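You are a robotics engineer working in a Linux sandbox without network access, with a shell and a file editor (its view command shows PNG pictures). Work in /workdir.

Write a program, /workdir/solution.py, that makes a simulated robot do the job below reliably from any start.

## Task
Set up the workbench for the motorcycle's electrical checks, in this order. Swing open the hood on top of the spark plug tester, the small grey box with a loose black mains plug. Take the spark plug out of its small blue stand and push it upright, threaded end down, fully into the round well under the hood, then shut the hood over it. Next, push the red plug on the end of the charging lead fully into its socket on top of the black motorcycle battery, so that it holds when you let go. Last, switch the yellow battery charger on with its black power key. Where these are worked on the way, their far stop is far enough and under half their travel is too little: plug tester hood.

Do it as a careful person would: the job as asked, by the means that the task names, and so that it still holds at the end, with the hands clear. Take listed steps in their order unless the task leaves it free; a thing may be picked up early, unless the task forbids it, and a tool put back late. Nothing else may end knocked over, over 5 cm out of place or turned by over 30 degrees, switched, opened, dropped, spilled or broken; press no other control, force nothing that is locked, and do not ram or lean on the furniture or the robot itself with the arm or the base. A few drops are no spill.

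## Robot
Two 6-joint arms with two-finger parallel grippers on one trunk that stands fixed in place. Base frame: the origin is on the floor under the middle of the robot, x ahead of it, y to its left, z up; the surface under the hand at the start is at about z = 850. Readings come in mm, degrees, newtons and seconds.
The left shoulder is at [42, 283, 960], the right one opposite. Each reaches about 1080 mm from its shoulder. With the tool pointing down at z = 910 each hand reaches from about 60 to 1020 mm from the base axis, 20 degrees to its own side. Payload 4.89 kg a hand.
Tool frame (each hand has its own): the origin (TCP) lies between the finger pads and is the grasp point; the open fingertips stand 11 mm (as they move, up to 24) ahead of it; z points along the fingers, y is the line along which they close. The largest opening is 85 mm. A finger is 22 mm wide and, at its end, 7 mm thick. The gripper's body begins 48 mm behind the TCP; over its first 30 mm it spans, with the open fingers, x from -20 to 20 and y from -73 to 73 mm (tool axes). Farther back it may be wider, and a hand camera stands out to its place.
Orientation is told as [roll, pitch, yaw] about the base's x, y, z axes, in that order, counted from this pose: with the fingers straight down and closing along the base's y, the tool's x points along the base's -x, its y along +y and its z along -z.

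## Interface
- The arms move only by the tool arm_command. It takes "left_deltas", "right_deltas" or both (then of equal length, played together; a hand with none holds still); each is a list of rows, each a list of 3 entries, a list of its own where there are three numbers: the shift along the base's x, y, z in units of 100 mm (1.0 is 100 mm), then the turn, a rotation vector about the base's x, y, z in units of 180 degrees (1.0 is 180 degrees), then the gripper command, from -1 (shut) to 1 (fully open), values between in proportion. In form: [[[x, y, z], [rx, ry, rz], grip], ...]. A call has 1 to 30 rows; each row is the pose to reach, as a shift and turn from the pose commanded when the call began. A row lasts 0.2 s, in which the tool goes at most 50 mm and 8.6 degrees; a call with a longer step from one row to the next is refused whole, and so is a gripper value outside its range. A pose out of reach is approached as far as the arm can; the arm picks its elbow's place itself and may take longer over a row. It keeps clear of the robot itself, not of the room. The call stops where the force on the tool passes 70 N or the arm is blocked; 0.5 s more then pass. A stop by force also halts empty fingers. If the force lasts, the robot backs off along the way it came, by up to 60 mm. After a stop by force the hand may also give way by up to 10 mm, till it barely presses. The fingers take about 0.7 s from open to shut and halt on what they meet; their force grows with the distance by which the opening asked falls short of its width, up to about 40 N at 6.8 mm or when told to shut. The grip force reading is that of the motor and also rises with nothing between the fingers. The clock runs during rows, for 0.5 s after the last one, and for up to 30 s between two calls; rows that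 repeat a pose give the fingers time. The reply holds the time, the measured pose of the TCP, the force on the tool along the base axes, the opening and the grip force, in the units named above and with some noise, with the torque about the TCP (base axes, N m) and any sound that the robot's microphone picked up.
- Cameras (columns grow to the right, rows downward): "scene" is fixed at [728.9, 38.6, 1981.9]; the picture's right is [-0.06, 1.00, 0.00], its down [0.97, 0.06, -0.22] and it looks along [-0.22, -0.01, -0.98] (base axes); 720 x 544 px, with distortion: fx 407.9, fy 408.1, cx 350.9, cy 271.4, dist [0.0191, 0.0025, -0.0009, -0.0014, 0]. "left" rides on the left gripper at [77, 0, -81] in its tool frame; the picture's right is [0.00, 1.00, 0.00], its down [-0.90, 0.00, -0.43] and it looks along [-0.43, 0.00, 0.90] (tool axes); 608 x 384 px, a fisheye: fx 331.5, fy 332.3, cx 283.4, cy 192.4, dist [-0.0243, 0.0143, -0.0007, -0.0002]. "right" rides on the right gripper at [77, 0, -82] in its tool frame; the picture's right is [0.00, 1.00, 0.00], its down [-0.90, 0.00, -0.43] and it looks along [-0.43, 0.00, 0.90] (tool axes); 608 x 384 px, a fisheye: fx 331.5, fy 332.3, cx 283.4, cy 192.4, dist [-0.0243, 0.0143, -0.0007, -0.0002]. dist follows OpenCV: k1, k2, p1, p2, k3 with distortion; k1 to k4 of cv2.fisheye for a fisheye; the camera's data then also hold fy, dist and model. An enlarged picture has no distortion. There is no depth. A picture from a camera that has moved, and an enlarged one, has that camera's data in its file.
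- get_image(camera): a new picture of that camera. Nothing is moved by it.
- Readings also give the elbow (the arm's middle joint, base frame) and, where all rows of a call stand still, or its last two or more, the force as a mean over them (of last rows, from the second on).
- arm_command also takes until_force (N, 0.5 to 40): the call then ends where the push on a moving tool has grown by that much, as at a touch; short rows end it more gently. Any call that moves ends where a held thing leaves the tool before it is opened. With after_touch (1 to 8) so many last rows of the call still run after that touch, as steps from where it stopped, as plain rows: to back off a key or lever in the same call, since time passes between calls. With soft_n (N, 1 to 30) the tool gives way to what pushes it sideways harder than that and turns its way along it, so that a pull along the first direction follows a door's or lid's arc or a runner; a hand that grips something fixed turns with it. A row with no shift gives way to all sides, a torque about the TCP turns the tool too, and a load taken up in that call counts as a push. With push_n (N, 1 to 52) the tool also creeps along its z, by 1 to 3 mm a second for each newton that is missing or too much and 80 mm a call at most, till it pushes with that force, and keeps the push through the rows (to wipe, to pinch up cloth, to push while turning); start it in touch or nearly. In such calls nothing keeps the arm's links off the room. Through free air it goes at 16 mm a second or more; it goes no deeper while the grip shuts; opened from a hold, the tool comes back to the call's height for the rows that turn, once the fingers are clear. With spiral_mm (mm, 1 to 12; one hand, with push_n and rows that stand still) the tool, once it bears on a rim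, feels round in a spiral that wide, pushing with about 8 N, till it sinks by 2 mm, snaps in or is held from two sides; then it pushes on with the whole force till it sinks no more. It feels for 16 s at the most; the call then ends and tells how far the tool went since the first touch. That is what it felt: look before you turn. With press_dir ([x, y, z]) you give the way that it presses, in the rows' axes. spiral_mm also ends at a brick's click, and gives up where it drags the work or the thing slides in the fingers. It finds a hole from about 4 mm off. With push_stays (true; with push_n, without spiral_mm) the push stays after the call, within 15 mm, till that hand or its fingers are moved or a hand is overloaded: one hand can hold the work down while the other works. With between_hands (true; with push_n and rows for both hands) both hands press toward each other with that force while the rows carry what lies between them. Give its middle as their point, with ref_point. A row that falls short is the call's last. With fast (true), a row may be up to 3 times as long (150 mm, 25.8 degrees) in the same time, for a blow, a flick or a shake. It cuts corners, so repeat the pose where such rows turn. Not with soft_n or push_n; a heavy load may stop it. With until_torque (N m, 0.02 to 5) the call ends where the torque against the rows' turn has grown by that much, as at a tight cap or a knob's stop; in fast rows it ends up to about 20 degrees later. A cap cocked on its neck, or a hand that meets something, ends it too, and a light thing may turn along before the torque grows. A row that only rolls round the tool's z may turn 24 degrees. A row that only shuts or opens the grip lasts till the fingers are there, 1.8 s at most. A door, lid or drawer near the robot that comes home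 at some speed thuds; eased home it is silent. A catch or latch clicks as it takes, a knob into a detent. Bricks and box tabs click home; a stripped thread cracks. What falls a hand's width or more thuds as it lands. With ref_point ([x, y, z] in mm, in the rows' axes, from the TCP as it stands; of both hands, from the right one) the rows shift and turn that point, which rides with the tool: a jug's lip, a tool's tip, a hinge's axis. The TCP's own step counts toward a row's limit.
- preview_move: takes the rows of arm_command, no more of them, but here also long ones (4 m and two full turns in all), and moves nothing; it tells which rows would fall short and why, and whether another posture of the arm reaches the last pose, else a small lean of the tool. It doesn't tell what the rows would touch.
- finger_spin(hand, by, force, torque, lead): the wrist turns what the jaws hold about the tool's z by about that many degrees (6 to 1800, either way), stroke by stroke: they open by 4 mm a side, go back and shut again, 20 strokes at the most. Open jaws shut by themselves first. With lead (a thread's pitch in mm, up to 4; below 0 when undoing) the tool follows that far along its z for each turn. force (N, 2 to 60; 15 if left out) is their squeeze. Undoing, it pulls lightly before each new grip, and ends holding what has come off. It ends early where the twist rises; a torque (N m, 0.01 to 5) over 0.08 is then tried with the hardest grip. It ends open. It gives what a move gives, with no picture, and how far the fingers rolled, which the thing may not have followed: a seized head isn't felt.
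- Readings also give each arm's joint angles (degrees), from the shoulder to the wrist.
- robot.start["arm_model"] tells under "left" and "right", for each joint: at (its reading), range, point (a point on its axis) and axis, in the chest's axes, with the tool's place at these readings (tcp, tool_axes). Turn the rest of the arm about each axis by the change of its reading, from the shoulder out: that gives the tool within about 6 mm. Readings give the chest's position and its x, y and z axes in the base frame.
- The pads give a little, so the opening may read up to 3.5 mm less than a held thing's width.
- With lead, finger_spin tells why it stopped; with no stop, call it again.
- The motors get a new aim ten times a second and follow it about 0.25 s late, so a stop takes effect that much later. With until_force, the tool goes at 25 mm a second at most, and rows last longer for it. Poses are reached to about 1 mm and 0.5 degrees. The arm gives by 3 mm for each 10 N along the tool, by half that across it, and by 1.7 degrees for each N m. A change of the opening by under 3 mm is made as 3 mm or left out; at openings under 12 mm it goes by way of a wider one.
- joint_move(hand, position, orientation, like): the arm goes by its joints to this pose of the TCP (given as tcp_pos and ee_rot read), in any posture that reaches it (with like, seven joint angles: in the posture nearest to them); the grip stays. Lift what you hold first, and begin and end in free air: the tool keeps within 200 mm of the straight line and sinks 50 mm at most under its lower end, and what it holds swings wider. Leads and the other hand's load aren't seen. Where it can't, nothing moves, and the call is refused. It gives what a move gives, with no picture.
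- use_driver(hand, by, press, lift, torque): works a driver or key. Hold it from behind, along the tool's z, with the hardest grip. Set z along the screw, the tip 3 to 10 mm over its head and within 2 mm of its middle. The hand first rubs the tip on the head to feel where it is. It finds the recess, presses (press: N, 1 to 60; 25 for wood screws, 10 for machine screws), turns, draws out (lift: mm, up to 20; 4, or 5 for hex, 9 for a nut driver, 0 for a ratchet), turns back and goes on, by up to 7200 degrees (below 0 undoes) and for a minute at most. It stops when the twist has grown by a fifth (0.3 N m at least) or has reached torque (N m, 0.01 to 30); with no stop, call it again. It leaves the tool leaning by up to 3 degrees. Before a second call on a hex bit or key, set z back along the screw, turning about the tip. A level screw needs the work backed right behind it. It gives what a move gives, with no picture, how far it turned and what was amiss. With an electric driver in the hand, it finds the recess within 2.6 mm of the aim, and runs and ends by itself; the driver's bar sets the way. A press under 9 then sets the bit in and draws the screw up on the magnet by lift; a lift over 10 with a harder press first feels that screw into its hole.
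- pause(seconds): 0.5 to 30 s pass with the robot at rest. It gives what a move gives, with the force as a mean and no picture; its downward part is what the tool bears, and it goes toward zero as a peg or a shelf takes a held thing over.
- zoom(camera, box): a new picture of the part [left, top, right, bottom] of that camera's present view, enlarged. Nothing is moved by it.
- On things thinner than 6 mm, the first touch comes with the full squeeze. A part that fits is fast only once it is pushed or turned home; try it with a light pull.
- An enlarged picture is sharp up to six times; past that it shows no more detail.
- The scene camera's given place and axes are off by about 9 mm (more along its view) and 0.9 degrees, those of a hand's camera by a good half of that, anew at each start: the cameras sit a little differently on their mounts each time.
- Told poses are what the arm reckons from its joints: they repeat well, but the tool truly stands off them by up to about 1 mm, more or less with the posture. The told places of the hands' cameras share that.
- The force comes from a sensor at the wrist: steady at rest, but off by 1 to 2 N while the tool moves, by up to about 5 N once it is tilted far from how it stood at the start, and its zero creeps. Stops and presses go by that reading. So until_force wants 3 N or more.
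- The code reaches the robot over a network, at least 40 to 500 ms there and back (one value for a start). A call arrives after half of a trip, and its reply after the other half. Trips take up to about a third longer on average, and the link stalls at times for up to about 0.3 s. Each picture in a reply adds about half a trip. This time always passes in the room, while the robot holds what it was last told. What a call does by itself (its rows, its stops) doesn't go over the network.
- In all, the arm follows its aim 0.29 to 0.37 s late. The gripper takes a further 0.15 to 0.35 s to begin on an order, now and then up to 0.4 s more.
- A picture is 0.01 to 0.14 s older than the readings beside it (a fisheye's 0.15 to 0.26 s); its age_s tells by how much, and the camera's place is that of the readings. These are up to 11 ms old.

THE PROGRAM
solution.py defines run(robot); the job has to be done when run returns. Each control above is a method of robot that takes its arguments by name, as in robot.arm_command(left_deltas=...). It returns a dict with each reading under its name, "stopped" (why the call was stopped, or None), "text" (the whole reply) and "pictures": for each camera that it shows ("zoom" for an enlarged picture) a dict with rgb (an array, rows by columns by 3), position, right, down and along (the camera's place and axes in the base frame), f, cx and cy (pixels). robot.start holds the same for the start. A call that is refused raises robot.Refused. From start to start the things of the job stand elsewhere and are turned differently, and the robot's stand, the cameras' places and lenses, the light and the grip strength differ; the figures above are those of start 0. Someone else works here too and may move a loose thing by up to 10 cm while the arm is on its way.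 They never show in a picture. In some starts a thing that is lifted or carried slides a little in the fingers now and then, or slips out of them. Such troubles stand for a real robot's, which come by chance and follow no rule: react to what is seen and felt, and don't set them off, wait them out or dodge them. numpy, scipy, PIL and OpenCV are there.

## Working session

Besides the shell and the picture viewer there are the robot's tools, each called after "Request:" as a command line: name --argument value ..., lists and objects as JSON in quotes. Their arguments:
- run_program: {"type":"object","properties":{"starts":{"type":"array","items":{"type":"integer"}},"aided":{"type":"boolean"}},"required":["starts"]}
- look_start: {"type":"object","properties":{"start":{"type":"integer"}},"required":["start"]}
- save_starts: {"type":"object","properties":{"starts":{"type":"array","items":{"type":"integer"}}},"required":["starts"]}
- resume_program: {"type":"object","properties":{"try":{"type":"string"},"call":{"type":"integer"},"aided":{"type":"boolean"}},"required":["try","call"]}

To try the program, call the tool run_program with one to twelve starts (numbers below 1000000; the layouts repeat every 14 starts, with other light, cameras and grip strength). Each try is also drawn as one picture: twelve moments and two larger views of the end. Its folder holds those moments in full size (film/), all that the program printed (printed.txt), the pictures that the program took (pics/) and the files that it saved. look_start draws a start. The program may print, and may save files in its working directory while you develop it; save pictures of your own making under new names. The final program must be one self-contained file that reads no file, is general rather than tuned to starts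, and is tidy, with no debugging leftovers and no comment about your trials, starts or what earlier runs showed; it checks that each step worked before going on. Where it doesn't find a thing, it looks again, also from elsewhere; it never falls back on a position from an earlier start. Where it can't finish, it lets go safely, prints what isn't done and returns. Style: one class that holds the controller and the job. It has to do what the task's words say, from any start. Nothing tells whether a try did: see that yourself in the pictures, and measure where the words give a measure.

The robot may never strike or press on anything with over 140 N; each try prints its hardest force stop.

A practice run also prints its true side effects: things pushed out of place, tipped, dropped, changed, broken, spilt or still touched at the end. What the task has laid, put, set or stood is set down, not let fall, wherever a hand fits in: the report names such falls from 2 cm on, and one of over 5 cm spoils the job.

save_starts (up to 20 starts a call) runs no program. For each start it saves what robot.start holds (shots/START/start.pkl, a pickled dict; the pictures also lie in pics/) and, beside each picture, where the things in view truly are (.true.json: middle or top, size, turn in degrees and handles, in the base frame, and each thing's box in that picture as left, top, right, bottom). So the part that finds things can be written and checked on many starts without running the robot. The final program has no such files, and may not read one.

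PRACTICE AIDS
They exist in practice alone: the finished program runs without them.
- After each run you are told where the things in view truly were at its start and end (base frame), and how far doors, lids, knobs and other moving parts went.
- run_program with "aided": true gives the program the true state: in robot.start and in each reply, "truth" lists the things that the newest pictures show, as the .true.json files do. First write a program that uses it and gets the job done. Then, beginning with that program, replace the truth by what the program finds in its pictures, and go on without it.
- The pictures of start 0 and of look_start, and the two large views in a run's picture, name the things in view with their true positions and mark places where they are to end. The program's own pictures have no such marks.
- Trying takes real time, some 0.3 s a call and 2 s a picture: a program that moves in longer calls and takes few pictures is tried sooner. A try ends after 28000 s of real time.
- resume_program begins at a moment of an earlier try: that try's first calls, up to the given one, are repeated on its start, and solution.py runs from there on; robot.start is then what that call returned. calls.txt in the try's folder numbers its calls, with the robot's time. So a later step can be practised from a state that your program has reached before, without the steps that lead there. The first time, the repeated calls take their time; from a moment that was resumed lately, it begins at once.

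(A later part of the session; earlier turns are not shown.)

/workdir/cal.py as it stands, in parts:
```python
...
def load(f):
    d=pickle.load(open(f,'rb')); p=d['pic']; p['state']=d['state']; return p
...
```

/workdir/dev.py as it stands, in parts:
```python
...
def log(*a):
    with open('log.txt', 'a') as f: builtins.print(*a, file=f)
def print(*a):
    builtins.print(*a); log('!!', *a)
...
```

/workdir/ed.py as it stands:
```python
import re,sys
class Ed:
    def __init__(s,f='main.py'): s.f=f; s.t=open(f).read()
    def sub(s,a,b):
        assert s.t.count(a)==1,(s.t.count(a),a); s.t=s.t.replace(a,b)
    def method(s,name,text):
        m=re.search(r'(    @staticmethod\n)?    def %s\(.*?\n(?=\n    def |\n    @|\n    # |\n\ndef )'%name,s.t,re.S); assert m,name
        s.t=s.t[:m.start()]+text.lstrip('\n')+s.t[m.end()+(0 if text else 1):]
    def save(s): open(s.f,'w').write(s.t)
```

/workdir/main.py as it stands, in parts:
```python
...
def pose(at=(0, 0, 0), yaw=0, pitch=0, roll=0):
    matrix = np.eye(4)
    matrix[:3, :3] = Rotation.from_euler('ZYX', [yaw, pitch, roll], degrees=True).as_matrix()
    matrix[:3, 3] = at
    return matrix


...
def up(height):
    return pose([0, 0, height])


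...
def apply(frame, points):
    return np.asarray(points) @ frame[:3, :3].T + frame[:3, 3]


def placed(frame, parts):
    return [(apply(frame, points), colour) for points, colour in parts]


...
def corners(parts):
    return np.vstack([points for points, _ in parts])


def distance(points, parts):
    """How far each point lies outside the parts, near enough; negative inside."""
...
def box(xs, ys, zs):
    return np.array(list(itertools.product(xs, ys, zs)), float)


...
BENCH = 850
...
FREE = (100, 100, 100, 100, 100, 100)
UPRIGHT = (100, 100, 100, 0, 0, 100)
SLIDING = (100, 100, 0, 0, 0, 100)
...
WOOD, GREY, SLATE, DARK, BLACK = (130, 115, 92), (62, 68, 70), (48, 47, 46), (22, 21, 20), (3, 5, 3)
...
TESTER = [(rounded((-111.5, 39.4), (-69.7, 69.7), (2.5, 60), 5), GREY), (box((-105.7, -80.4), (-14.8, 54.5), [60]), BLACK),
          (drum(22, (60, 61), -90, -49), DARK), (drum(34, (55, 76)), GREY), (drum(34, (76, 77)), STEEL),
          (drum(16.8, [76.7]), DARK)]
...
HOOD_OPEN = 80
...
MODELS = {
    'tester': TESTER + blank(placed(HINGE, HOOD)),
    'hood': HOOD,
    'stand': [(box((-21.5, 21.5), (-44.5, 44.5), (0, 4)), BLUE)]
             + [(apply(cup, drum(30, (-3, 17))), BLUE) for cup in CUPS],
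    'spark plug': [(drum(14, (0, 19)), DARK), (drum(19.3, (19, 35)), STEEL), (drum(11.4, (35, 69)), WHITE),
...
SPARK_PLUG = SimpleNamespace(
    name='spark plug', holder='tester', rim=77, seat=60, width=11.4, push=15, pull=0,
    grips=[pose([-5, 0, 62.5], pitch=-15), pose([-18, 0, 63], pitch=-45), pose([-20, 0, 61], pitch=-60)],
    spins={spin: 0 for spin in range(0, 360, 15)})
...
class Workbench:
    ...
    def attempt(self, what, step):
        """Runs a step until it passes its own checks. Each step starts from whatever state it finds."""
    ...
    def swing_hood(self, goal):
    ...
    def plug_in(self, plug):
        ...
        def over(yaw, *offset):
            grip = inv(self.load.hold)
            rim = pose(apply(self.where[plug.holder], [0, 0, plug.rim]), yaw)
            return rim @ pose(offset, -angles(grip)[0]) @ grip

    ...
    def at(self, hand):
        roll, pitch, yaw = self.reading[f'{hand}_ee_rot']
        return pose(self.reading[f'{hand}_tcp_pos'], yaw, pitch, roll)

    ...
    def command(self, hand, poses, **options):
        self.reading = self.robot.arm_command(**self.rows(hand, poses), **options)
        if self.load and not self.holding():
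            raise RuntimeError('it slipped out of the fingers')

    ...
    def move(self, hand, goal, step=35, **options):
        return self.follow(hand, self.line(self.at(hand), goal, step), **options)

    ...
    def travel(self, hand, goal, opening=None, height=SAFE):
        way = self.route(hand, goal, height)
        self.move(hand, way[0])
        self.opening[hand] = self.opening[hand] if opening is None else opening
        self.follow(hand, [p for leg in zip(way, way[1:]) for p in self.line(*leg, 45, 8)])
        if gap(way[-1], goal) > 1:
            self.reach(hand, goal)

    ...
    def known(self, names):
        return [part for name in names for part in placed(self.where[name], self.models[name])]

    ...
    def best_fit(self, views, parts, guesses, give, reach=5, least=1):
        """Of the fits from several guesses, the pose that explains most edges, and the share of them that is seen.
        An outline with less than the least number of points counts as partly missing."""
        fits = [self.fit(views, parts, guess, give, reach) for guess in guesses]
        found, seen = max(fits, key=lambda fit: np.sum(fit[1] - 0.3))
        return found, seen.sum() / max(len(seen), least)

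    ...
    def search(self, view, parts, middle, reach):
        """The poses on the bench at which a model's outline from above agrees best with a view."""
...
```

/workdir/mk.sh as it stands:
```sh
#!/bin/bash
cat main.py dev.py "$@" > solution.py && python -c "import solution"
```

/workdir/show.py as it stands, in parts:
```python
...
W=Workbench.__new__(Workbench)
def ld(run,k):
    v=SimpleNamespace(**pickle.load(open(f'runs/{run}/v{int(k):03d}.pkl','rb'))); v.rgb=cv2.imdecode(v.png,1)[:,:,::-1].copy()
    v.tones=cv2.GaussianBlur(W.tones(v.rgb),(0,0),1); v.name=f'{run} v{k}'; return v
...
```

```bash
cd /workdir && sed -n '/DROP spark/,/measure spark/p' runs/021_start32/log.txt | cut -c1-170 | head -70; cat show.py
```

```text
DROP spark plug 1.00 [361.2  -9.  164.9]
   #146 l [ 361.1   -8.8 1093.5] [ -0.2 -14.8   0.1] F [ 1.6  0.7 -0.8] w 0.0  stopped in row 3 (left hand): the held thing left the tool; the comman
!! stopped in row 3 (left hand): the held thing left the tool; the commanded pose is now the measured one
  v43 #154 check r tester q0.98  [400.1 -49.8 850. ] [-0.3  0.   0. ] err [0.1 0.2]
 v42 spot r tester 5.5s True
  v44 #156 check r spark plug q0.05 NO [400.1 -49.9 908.2] [119.1  -0.1  -0.3] err [ 33.9 -40.1  -1.8] tilt 0
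  v46 #164 check l stand q1.00  [420.2 170.2 850. ] [0.4 0.  0. ] err [0.2 0.2]
 v45 spot l stand 4.8s True
  v47 #166 check l spark plug q0.16 NO [415.8 188.5 855. ] [ 1.3 -0.   0. ] err [ 49.8 198.5 -55. ] tilt 0
  v49 #174 check r spark plug q0.37 NO [308.3 -96.  906. ] [150.8  79.4 178.3] err [ -21.9 -104.6  -52.6] tilt 0
  v50 #176 check r spark plug q0.25 NO [ 392.3 -124.2  878.3] [-162.    86.4   20.3] err [ -14.6 -112.6  -70.3] tilt 0
  v51 #178 check r spark plug q0.23 NO [ 310.6 -102.1  919.4] [ 97.7  70.  164.6] err [ -39.6 -127.5  -45.1] tilt 0
  v52 #180 check r spark plug q0.40 NO [349.4  -9.5 899. ] [-5.1 17.7 -1.8] err [ -4.1   0.7 -13. ] tilt 0
 v48 spot r spark plug 15.0s False
  v54 #186 check s spark plug q0.37 NO [570.4 211.5 835.7] [ 133.7   62.3 -140.2] err [ 204.7  183.2 -129.9] tilt 0
  v55 #188 check s spark plug q0.34 NO [418.4 133.1 840.6] [-114.6   73.9  160.1] err [  55.2  182.6 -121.1] tilt 0
  v56 #190 check s spark plug q0.34 NO [404.5 206.  923.7] [ 112.4   77.3 -160.8] err [ 40.4 176.  -35.8] tilt 0
  v57 #192 check s spark plug q0.25 NO [682.7 359.  878.4] [-88.2  -1.5  10.3] err [309.4 369.8 -32.3] tilt 0
  v58 #194 check s spark plug q0.26 NO [705.7 374.8 820.3] [-86.6  -4.6   8.1] err [333.7 387.7 -90.3] tilt 0
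  v59 #196 check s spark plug q0.16 NO [192.3 -65.3 864.6] [110.9  52.6  -3.2] err [-187.5  -25.7  -61.5] tilt 0
  v60 #198 check s spark plug q0.15 NO [163.7 -17.5 895.8] [-45.4  31.7  -1.9] err [-186.2  -21.9  -20.4] tilt 0
  v61 #200 check s spark plug q0.27 NO [1140.6   65.6  933.6] [-127.7   33.9    7.7] err [756.4  61.   16.4] tilt 0
  v62 #202 check s spark plug q0.35 NO [915.7 402.3 945.7] [-120.8   54.6 -180. ] err [566.9 441.1 -29. ] tilt 0
  v63 #204 check s spark plug q0.32 NO [984.1 473.6 860.3] [-138.2   51.2   -3.4] err [595.9 460.6 -65.1] tilt 0
 v53 spot s spark plug 32.2s False
  v65 #210 check l spark plug q0.41 NO [583.1  38.6 848. ] [-104.6   69.8  179.3] err [ 226.3   86.  -117.2] tilt 0
  v66 #212 check l spark plug q0.21 NO [405.1 154.5 872.7] [ 39.8 -12.2  -1.7] err [ 31.7 159.9 -38.3] tilt 0
  v67 #214 check l spark plug q0.17 NO [196.3 231.6 909. ] [-88.3  59.8  -3.3] err [-166.3  206.3  -21.4] tilt 0
 v64 spot l spark plug 11.6s False
  v69 #222 check r spark plug q0.41 NO [589.4  41.3 835.6] [162.7  69.7  67.2] err [ 220.5   91.8 -109.9] tilt 0
  v70 #224 check r spark plug q0.25 NO [ 546.1 -280.5  863.1] [85.  -3.2  0.5] err [ 180.2 -272.8  -46.9] tilt 0
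  v71 #226 check r spark plug q0.15 NO [474.3 -98.4 826.4] [-176.4   37.4  -11.8] err [ 84.5 -98.2 -92.7] tilt 0
  v72 #228 check r spark plug q0.28 NO [ 361.1 -187.9  855.1] [-87.1   4.9 -16.9] err [   7.2 -180.7  -56.9] tilt 0
  v73 #230 check r spark plug q0.49  [439.6   4.8 889.8] [-68.7  84.9  22.4] err [ 72.8 -26.  -57.9] tilt 0
  v74 #232 check r spark plug q0.30 NO [657.1 -59.9 868.8] [-129.3   50.7   -7.5] err [275.4 -77.6 -56.4] tilt 0
  v75 #234 check r spark plug q0.12 NO [292.3 -98.9 905. ] [-122.5   67.3  164.3] err [-63.5 -52.3 -61.2] tilt 0
  v76 #236 check r spark plug q0.23 NO [ 578.2 -278.8  893.9] [-137.    33.3   11.4] err [ 190.5 -277.9  -23.5] tilt 0
  v77 #238 check r spark plug q0.26 NO [ 492.3 -333.3  869.5] [-143.5   38.7   -2.4] err [ 106.7 -339.9  -49.5] tilt 0
  v78 #240 check r spark plug q0.31 NO [209.  -95.  895.5] [ 134.1   69.8 -136.9] err [-157.6 -124.7  -65.8] tilt 0
 v68 spot r spark plug 32.0s False
  v80 #246 check r spark plug q0.50  [578.9  33.6 857. ] [95.5 77.   5.6] err [213.   83.6 -84.8] tilt 0
  v81 #248 check r spark plug q0.49  [580.8  98.2 817.3] [-94.4   0.1   1.9] err [213.5 108.3 -92.7] tilt 0
  v82 #250 check r spark plug q0.45 NO [577.2  31.  862.9] [ 68.3  53.2 -15.9] err [212.4  74.5 -64.5] tilt 0
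  v83 #252 check r spark plug q0.55  [581.3 159.6 864.2] [ 39.1  56.3 135.6] err [ 214.4  132.  -103.1] tilt 0
  v84 #254 check r spark plug q0.38 NO [578.8  47.1 843.2] [93.2  1.8 -0.9] err [212.1  58.4 -66.8] tilt 0
  v85 #256 check r spark plug q0.35 NO [ 831.7 -109.1  862.2] [143.7  28.5 -10.9] err [445.6 -94.  -53.4] tilt 0
  v86 #258 check r spark plug q0.10 NO [ 756.7 -235.7  836.7] [133.6  43.   -8.1] err [ 367.4 -209.6  -84.6] tilt 0
  v87 #260 check r spark plug q0.37 NO [579.2  34.5 869.5] [-1.6 -2.2 -5.9] err [211.7  48.8 -40.8] tilt 0
  v88 #262 check r spark plug q0.23 NO [ 618.6 -304.2  866. ] [90.7 -3.8 -1.8] err [ 251.3 -296.9  -44.1] tilt 0
  v89 #264 check r spark plug q0.30 NO [818.9  50.8 840. ] [ 91.7  -6.5 -24.6] err [435.9  56.1 -73.9] tilt 0
 v79 spot r spark plug 29.8s True
  v91 #272 check l spark plug q0.44 NO [592.2 123.5 812.3] [121.6  75.4  27.9] err [ 224.1  173.4 -129.6] tilt 0
  v92 #274 check l spark plug q0.51  [593.5 143.4 809.1] [-96.8  61.3   2.8] err [ 221.2  118.  -122.2] tilt 0
  v93 #276 check l spark plug q0.44 NO [595.1  96.  804.5] [-156.5   82.2  115.5] err [ 230.4  147.  -148.9] tilt 0
  v94 #278 check l spark plug q0.44 NO [590.2 111.6 820.9] [ -9.6  84.6 -99.4] err [ 224.4  162.6 -130.8] tilt 0
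  v95 #280 check l spark plug q0.52  [589.1 148.6 821.8] [-88.8  69.7   7.2] err [ 218.8  120.4 -115. ] tilt 0
 v90 spot l spark plug 18.5s True
  v97 #288 measure spark plug q0.47 [583.3 151.3 837.8] [-129.6   76.1  -35.8] tilt 79 err [ 215.2  121.2 -105.3] tilt 0 -94.0
import sys,pickle,cv2,numpy as np
from types import SimpleNamespace
import main
from main import *
W=Workbench.__new__(Workbench)
def ld(run,k):
    v=SimpleNamespace(**pickle.load(open(f'runs/{run}/v{int(k):03d}.pkl','rb'))); v.rgb=cv2.imdecode(v.png,1)[:,:,::-1].copy()
    v.tones=cv2.GaussianBlur(W.tones(v.rgb),(0,0),1); v.name=f'{run} v{k}'; return v
def draw(v,fits=None,size=500):
    im=np.clip(255*(v.rgb/255)**.65,0,255).astype(np.uint8)[:,:,::-1].copy()
    fits=[v.best] if fits is None and hasattr(v,'best') else sorted(v.fits if fits is None else fits,key=lambda f:-f[5])
    for f,c in list(zip(fits,[(0,255,0),(0,0,255)]))[::-1]:
        for p in W.project(v,W.outline(v,placed(f[4],f[0]))[0]): cv2.circle(im,(int(p[0]*16),int(p[1]*16)),16,c,-1,cv2.LINE_AA,4)
    s=size/max(im.shape); im=cv2.resize(im,None,fx=s,fy=s,interpolation=cv2.INTER_AREA)
    im=cv2.copyMakeBorder(im,0,size-im.shape[0],0,size-im.shape[1],cv2.BORDER_CONSTANT)
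    cv2.putText(im,v.name+' '+' '.join(f'{f[5]:.2f}' for f in fits[:4]),(4,14),0,.45,(255,255,0),1); return im
def sheet(ims,cols=4):
    cols=min(cols,len(ims))
    while len(ims)%cols: ims.append(np.zeros_like(ims[0]))
    cv2.imwrite('tmp/a.png',np.vstack([np.hstack(ims[i:i+cols]) for i in range(0,len(ims),cols)]))
if __name__=='__main__':
    ims=[]
    for a in sys.argv[1:]:
        if '_' in a: run=a
        else: ims.append(draw(ld(run,a),size=450))
    sheet(ims)
```

```bash
cd /workdir && python show.py 021_start32 42 48 52 73 79 83 97 64
```

```text
(no output)
```

View /workdir/tmp/a.png

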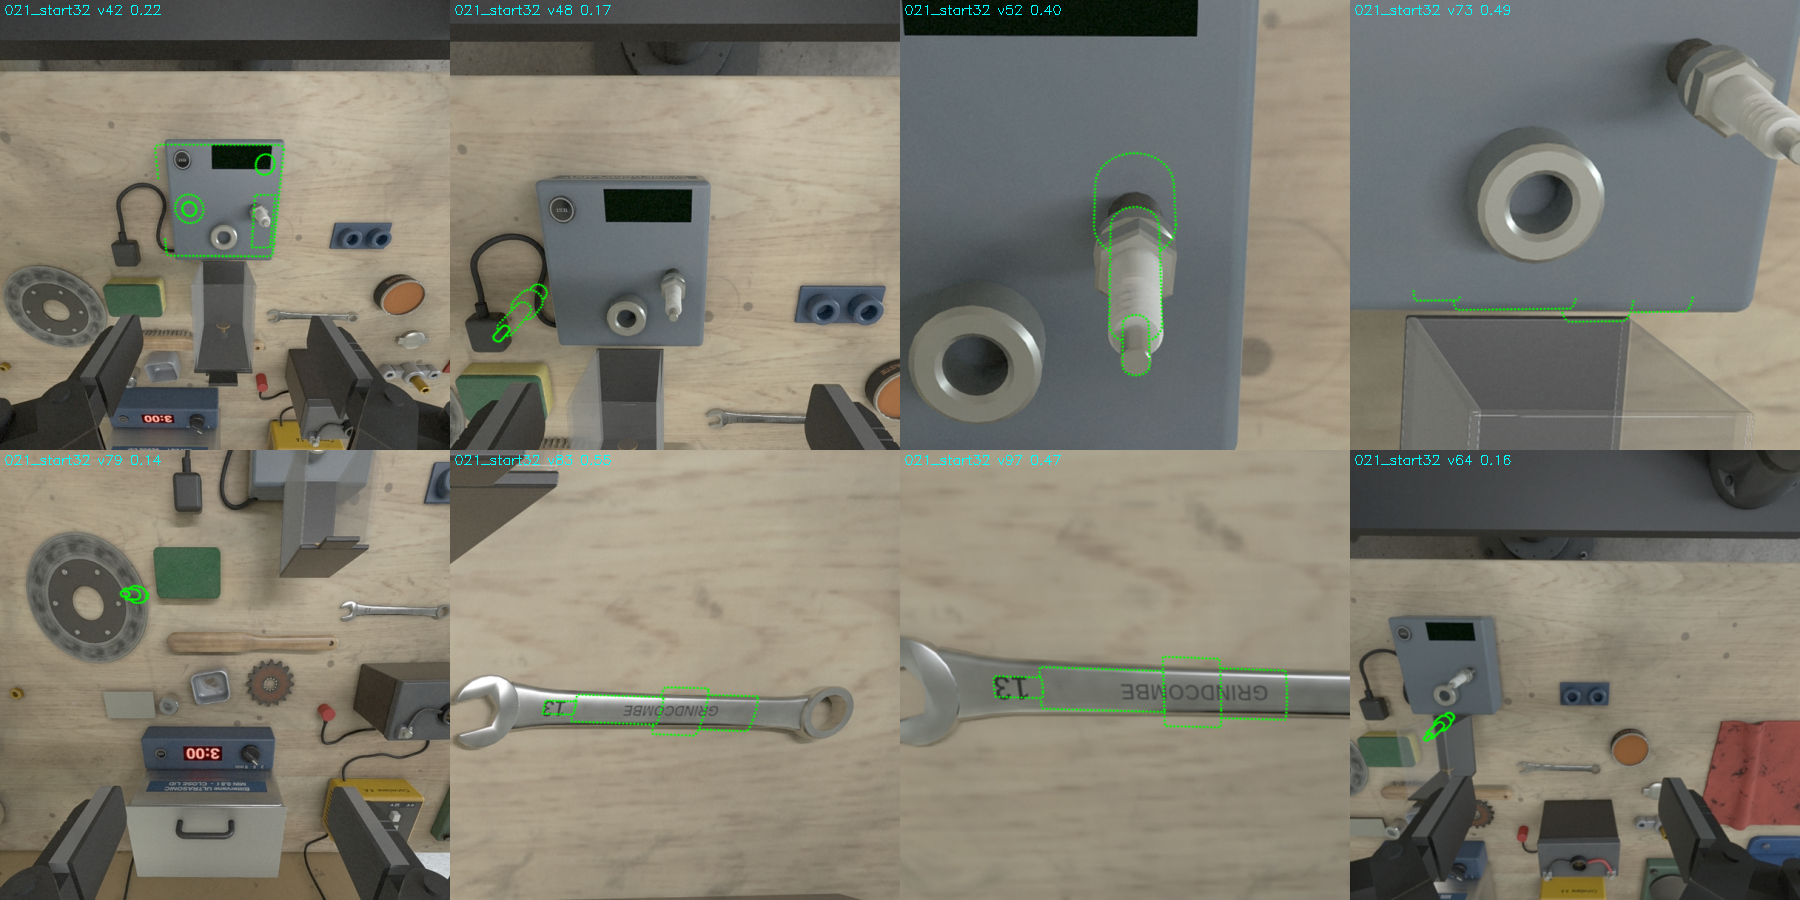

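```bash
cd /workdir && python show.py 021_start29 107 108 95 51 021_start32 233 234 021_start35 306 51
```

```text
(no output)
```

View /workdir/tmp/a.png

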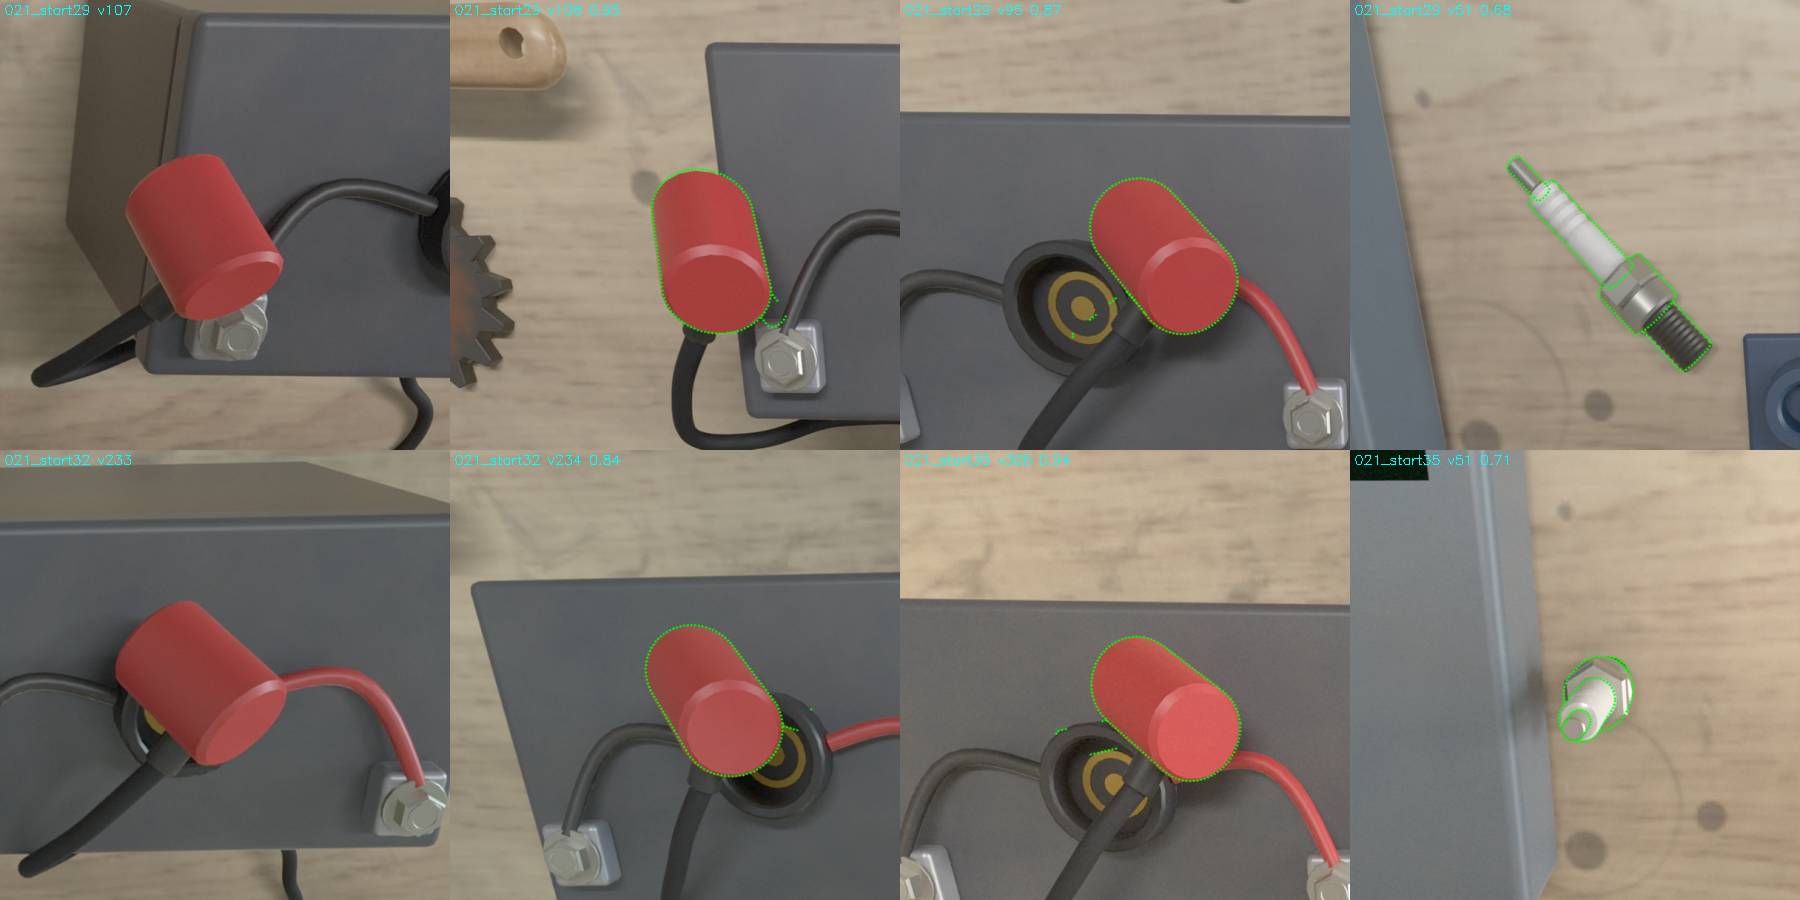

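```bash
cd /workdir && cp main.py main_v2.py && cat > e1.py <<'EOF'
from ed import Ed
e=Ed()
e.sub('''# A loose plug is looked for lying and standing, on the bench and on top of its holder.
RESTS = {'spark plug': [up(level) @ rest for level in (0, 60) for rest in (pose([-41, 0, 12], pitch=95), up(0))],
         'charging plug': [up(level) @ rest for level in (0, 125) for rest in (up(0), pose([0, 15, 12], roll=90))]}
''','''# A loose plug is looked for standing and lying, on the bench and on top of its holder: pairs of pose and ground colour.
RESTS = {name: [(up(level) @ rest, ground) for level, ground in ((0, WOOD), top) for rest in (up(0), lying)]
         for name, top, lying in (('spark plug', (60, GREY), pose([-41, 0, 12], pitch=95)),
                                  ('charging plug', (125, SLATE), pose([0, 15, 12], roll=90)))}
''')
e.sub('''    grips=[pose([-5, 0, 62.5], pitch=-15), pose([-18, 0, 63], pitch=-45), pose([-20, 0, 61], pitch=-60)],
''','''    grips=[pose([-5, 0, 62.5], pitch=-15), pose([-18, 0, 63], pitch=-45), pose([-20, 0, 61], 180, 60),
           pose([-19.5, 0, 57], 180, 76)],
''')
e.sub('''        parts, rests = self.models[name], RESTS.get(name, [up(0)])
        span = reach + np.abs(corners(placed(rests[0], parts))[:, :2]).max()
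        view = self.view(camera, box((-span, span), (-span, span), [BENCH]) + [*middle, 0])
        leads = [self.best_fit([view], parts, [guess @ rest], SLIDING, 10)
                 for rest in rests for guess in self.search(view, placed(rest, parts), middle, reach)]
''','''        parts, rests = self.models[name], RESTS.get(name, [(up(0), WOOD)])
        span = reach + np.abs(corners(placed(rests[-1][0], parts))[:, :2]).max()
        view = self.view(camera, box((-span, span), (-span, span), [BENCH]) + [*middle, 0], name)
        leads = [self.best_fit([view], parts, [guess @ rest], SLIDING, 10) for rest, ground in rests
                 for guess in self.search(view, placed(rest, parts), ground, middle, reach)]
''')
e.sub('''            near = [name for name in ('stand', 'tester', 'battery')
                    if name in self.where and norm((self.where[name][:3, 3] - points.mean(0))[:2]) < 120]
''','''            near = [name for name in self.where.keys() & {'stand', 'tester', 'battery'}
                    if norm((self.where[name][:3, 3] - points.mean(0))[:2]) < 100 + np.ptp(points[:, 0]) / 2]
''')
e.sub('''    def search(self, view, parts, middle, reach):
        """The poses on the bench at which a model's outline from above agrees best with a view."""
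        radius = norm(corners(parts)[:, :2], axis=1).max()
        cell = np.clip(radius / 16, 3, 5)
        above = SimpleNamespace(pose=pose([0, 0, 3000], 90, 180), f=6000, centre=300, size=np.array([600, 600]),
                                front=[], behind=[])
''','''    def search(self, view, parts, ground, middle, reach):
        """The poses on the bench at which a model's outline agrees best with a view.
        The outline is that from above or, of a slender thing on end, from a slant."""
        radius = norm(corners(parts)[:, :2], axis=1).max()
        cell = np.clip(radius / 16, 3, 5)
        slant = 25 if np.ptp(corners(parts)[:, 2]) > 4 * radius else 0
        above = SimpleNamespace(pose=pose(pitch=slant) @ pose([0, 0, 3000], 90, 180), f=6000, centre=300, front=[],
                                size=np.array([600, 600]), behind=[(box((-200, 200), (-200, 200), [-5]), ground)])
''')
e.sub('''        guesses = [end @ pose(yaw=spin) for end in ends for spin in range(0, 360, 15)]
        found, quality = self.best_fit(views, parts, guesses, FREE if tilt > 8 else UPRIGHT)
        return found if quality > 0.45 else None
''','''        guesses = [end @ pose(yaw=spin) for end in ends if end[2, 2] > -0.4 for spin in range(0, 360, 15)]
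        found, quality = self.best_fit(views, parts, guesses, FREE if tilt > 8 else UPRIGHT)
        return found if quality > 0.45 and apply(found, corners(parts))[:, 2].min() > BENCH - 7 else None
''')
e.sub("option[0][2, 2] > 0.45","option[0][2, 2] > 0.15")
e.sub('''        return min(distance(points, self.known(self.where.keys() - {target})).min(), points[:, 2].min() - BENCH + 15)
''','''        over_bench = points[:, 2].min() - BENCH
        return min(distance(points, self.known(self.where.keys() - {target})).min(), 15 + 5 * over_bench)
''')
e.save()
EOF
python e1.py && cat > t11.py <<'EOF'
import sys
from show import *
def truthpose(v,name):
    t=v.T[name]; return t
for run,k,mid in [('021_start32',48,(361,-9)),('021_start32',42,(361,-9)),('021_start32',64,(420,150)),('021_start32',68,(420,-150))]:
    v=ld(run,k); t=v.T['spark plug']
    tester=pose([400.1,-49.8,850]); v.behind=placed(tester,TESTER)
    parts=MODELS['spark plug']; reach=120 if k<60 else 250
    leads=[(*W.best_fit([v],parts,[g@rest],SLIDING,10),i,j) for i,(rest,ground) in enumerate(RESTS['spark plug']) for j,g in enumerate(W.search(v,placed(rest,parts),ground,mid,reach))]
    print(run,k,t['centre'])
    for g,q,i,j in sorted(leads,key=lambda l:-l[1])[:5]: print('  ',i,j,round(q,2),np.round(apply(g,[0,0,41])-t['centre'],1))
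EOF
python t11.py; nproc
```

```text
021_start32 48 [366.0, -10.0, 951.0]
   2 0 0.83 [0.2 0.6 0. ]
   1 1 0.32 [ -15.6 -117.6  -92.6]
   1 2 0.27 [ 59.3  26.1 -92.6]
   0 3 0.27 [-69.8 -96.7 -60. ]
   3 3 0.25 [ 20.4   1.3 -32.6]
021_start32 42 [366.0, -10.0, 951.0]
   2 0 0.81 [0.2 0.7 0. ]
   1 3 0.47 [ 49.8  28.6 -92.6]
   3 0 0.41 [  23.9 -116.3  -32.6]
   3 4 0.36 [ 14.7  15.7 -32.6]
   1 1 0.36 [ 88.3 -94.8 -92.6]
021_start32 64 [366.0, -10.0, 951.0]
   2 0 0.85 [ 1.6 -0.1  0. ]
   3 1 0.71 [ 13.9 -18.6 -32.6]
   3 0 0.52 [ 14.3 -17.8 -32.6]
   0 1 0.43 [ 35.5 208.4 -60. ]
   1 1 0.41 [207.7  86.8 -92.6]
021_start32 68 [366.0, -10.0, 951.0]
   2 1 0.8 [0.9 0.7 0. ]
   1 2 0.48 [208.1  86.7 -92.6]
   3 1 0.43 [226.6 -90.1 -32.6]
   0 4 0.41 [ 295.3 -140.7  -60. ]
   2 4 0.4 [ 163.7 -267.5    0. ]
2
```

```bash
cd /workdir && cat > e2.py <<'EOF'
from ed import Ed
e=Ed()
e.sub('''            near = [name for name in self.where.keys() & {'stand', 'tester', 'battery'}
                    if norm((self.where[name][:3, 3] - points.mean(0))[:2]) < 100 + np.ptp(points[:, 0]) / 2]
''','''            near = [name for name in ('stand', 'tester', 'battery') if name in self.where
                    and norm((self.where[name][:3, 3] - points.mean(0))[:2]) < 100 + np.ptp(points[:, 0]) / 2]
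''')
e.save()
EOF
python e2.py && cat > exfault2.py <<'EOF'


class Fault(Dev):
    """Lets the spark plug slip out, leaning so that it topples, and puts it in; several times over."""
    def run(s):
        s.rng = np.random.default_rng(int(abs(s.lens['scene']['position'][0]) * 10)); s.left = 0; s.first = None
        s.attempt('survey', s.survey); s.attempt('hood', lambda: s.swing_hood(HOOD_OPEN))
        for cycle in range(3):
            s.left = 1
            ok = s.attempt('spark', lambda: s.plug_in(SPARK_PLUG)); log('RESULT', ok)
            if not ok: break
        s.attempt('away', s.withdraw)
    def pick(s, plug, found):
        if s.first is None: s.first = found
        super().pick(plug, found)
    def carry(s):
        super().carry()
        if s.left:
            hand, plug = s.load.hand, s.load.plug; a = s.first[:2, 3]; b = s.where[plug.holder][:2, 3] + [-45, 20]
            t = s.rng.uniform(0.1, 1.1); foot = s.at(hand) @ s.load.hold
            turn = s.rng.uniform(0, 6.28); lean = Rotation.from_rotvec(0.3 * np.array([np.cos(turn), np.sin(turn), 0])).as_matrix()
            goal = pose([*(a + t * (b - a) - foot[:2, 3] + s.rng.uniform(-15, 15, 2)), 10]) @ s.at(hand); s.travel(hand, goal, height=BENCH)
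            goal[:3, :3] = lean @ goal[:3, :3]; s.move(hand, goal)
            rows = s.rows(hand, [s.at(hand)] * 3)
            for r in rows[hand + '_deltas']: r[2] = -0.1
            s.reading = s.robot.arm_command(**rows); s.left -= 1; log('DROP', plug.name, f'{t:.2f}', goal[:3, 3] - [0, 0, BENCH])
            s.command(hand, [s.at(hand)] * 2)
Dev = Fault
EOF
./mk.sh exfault2.py
```

```text
(no output)
```

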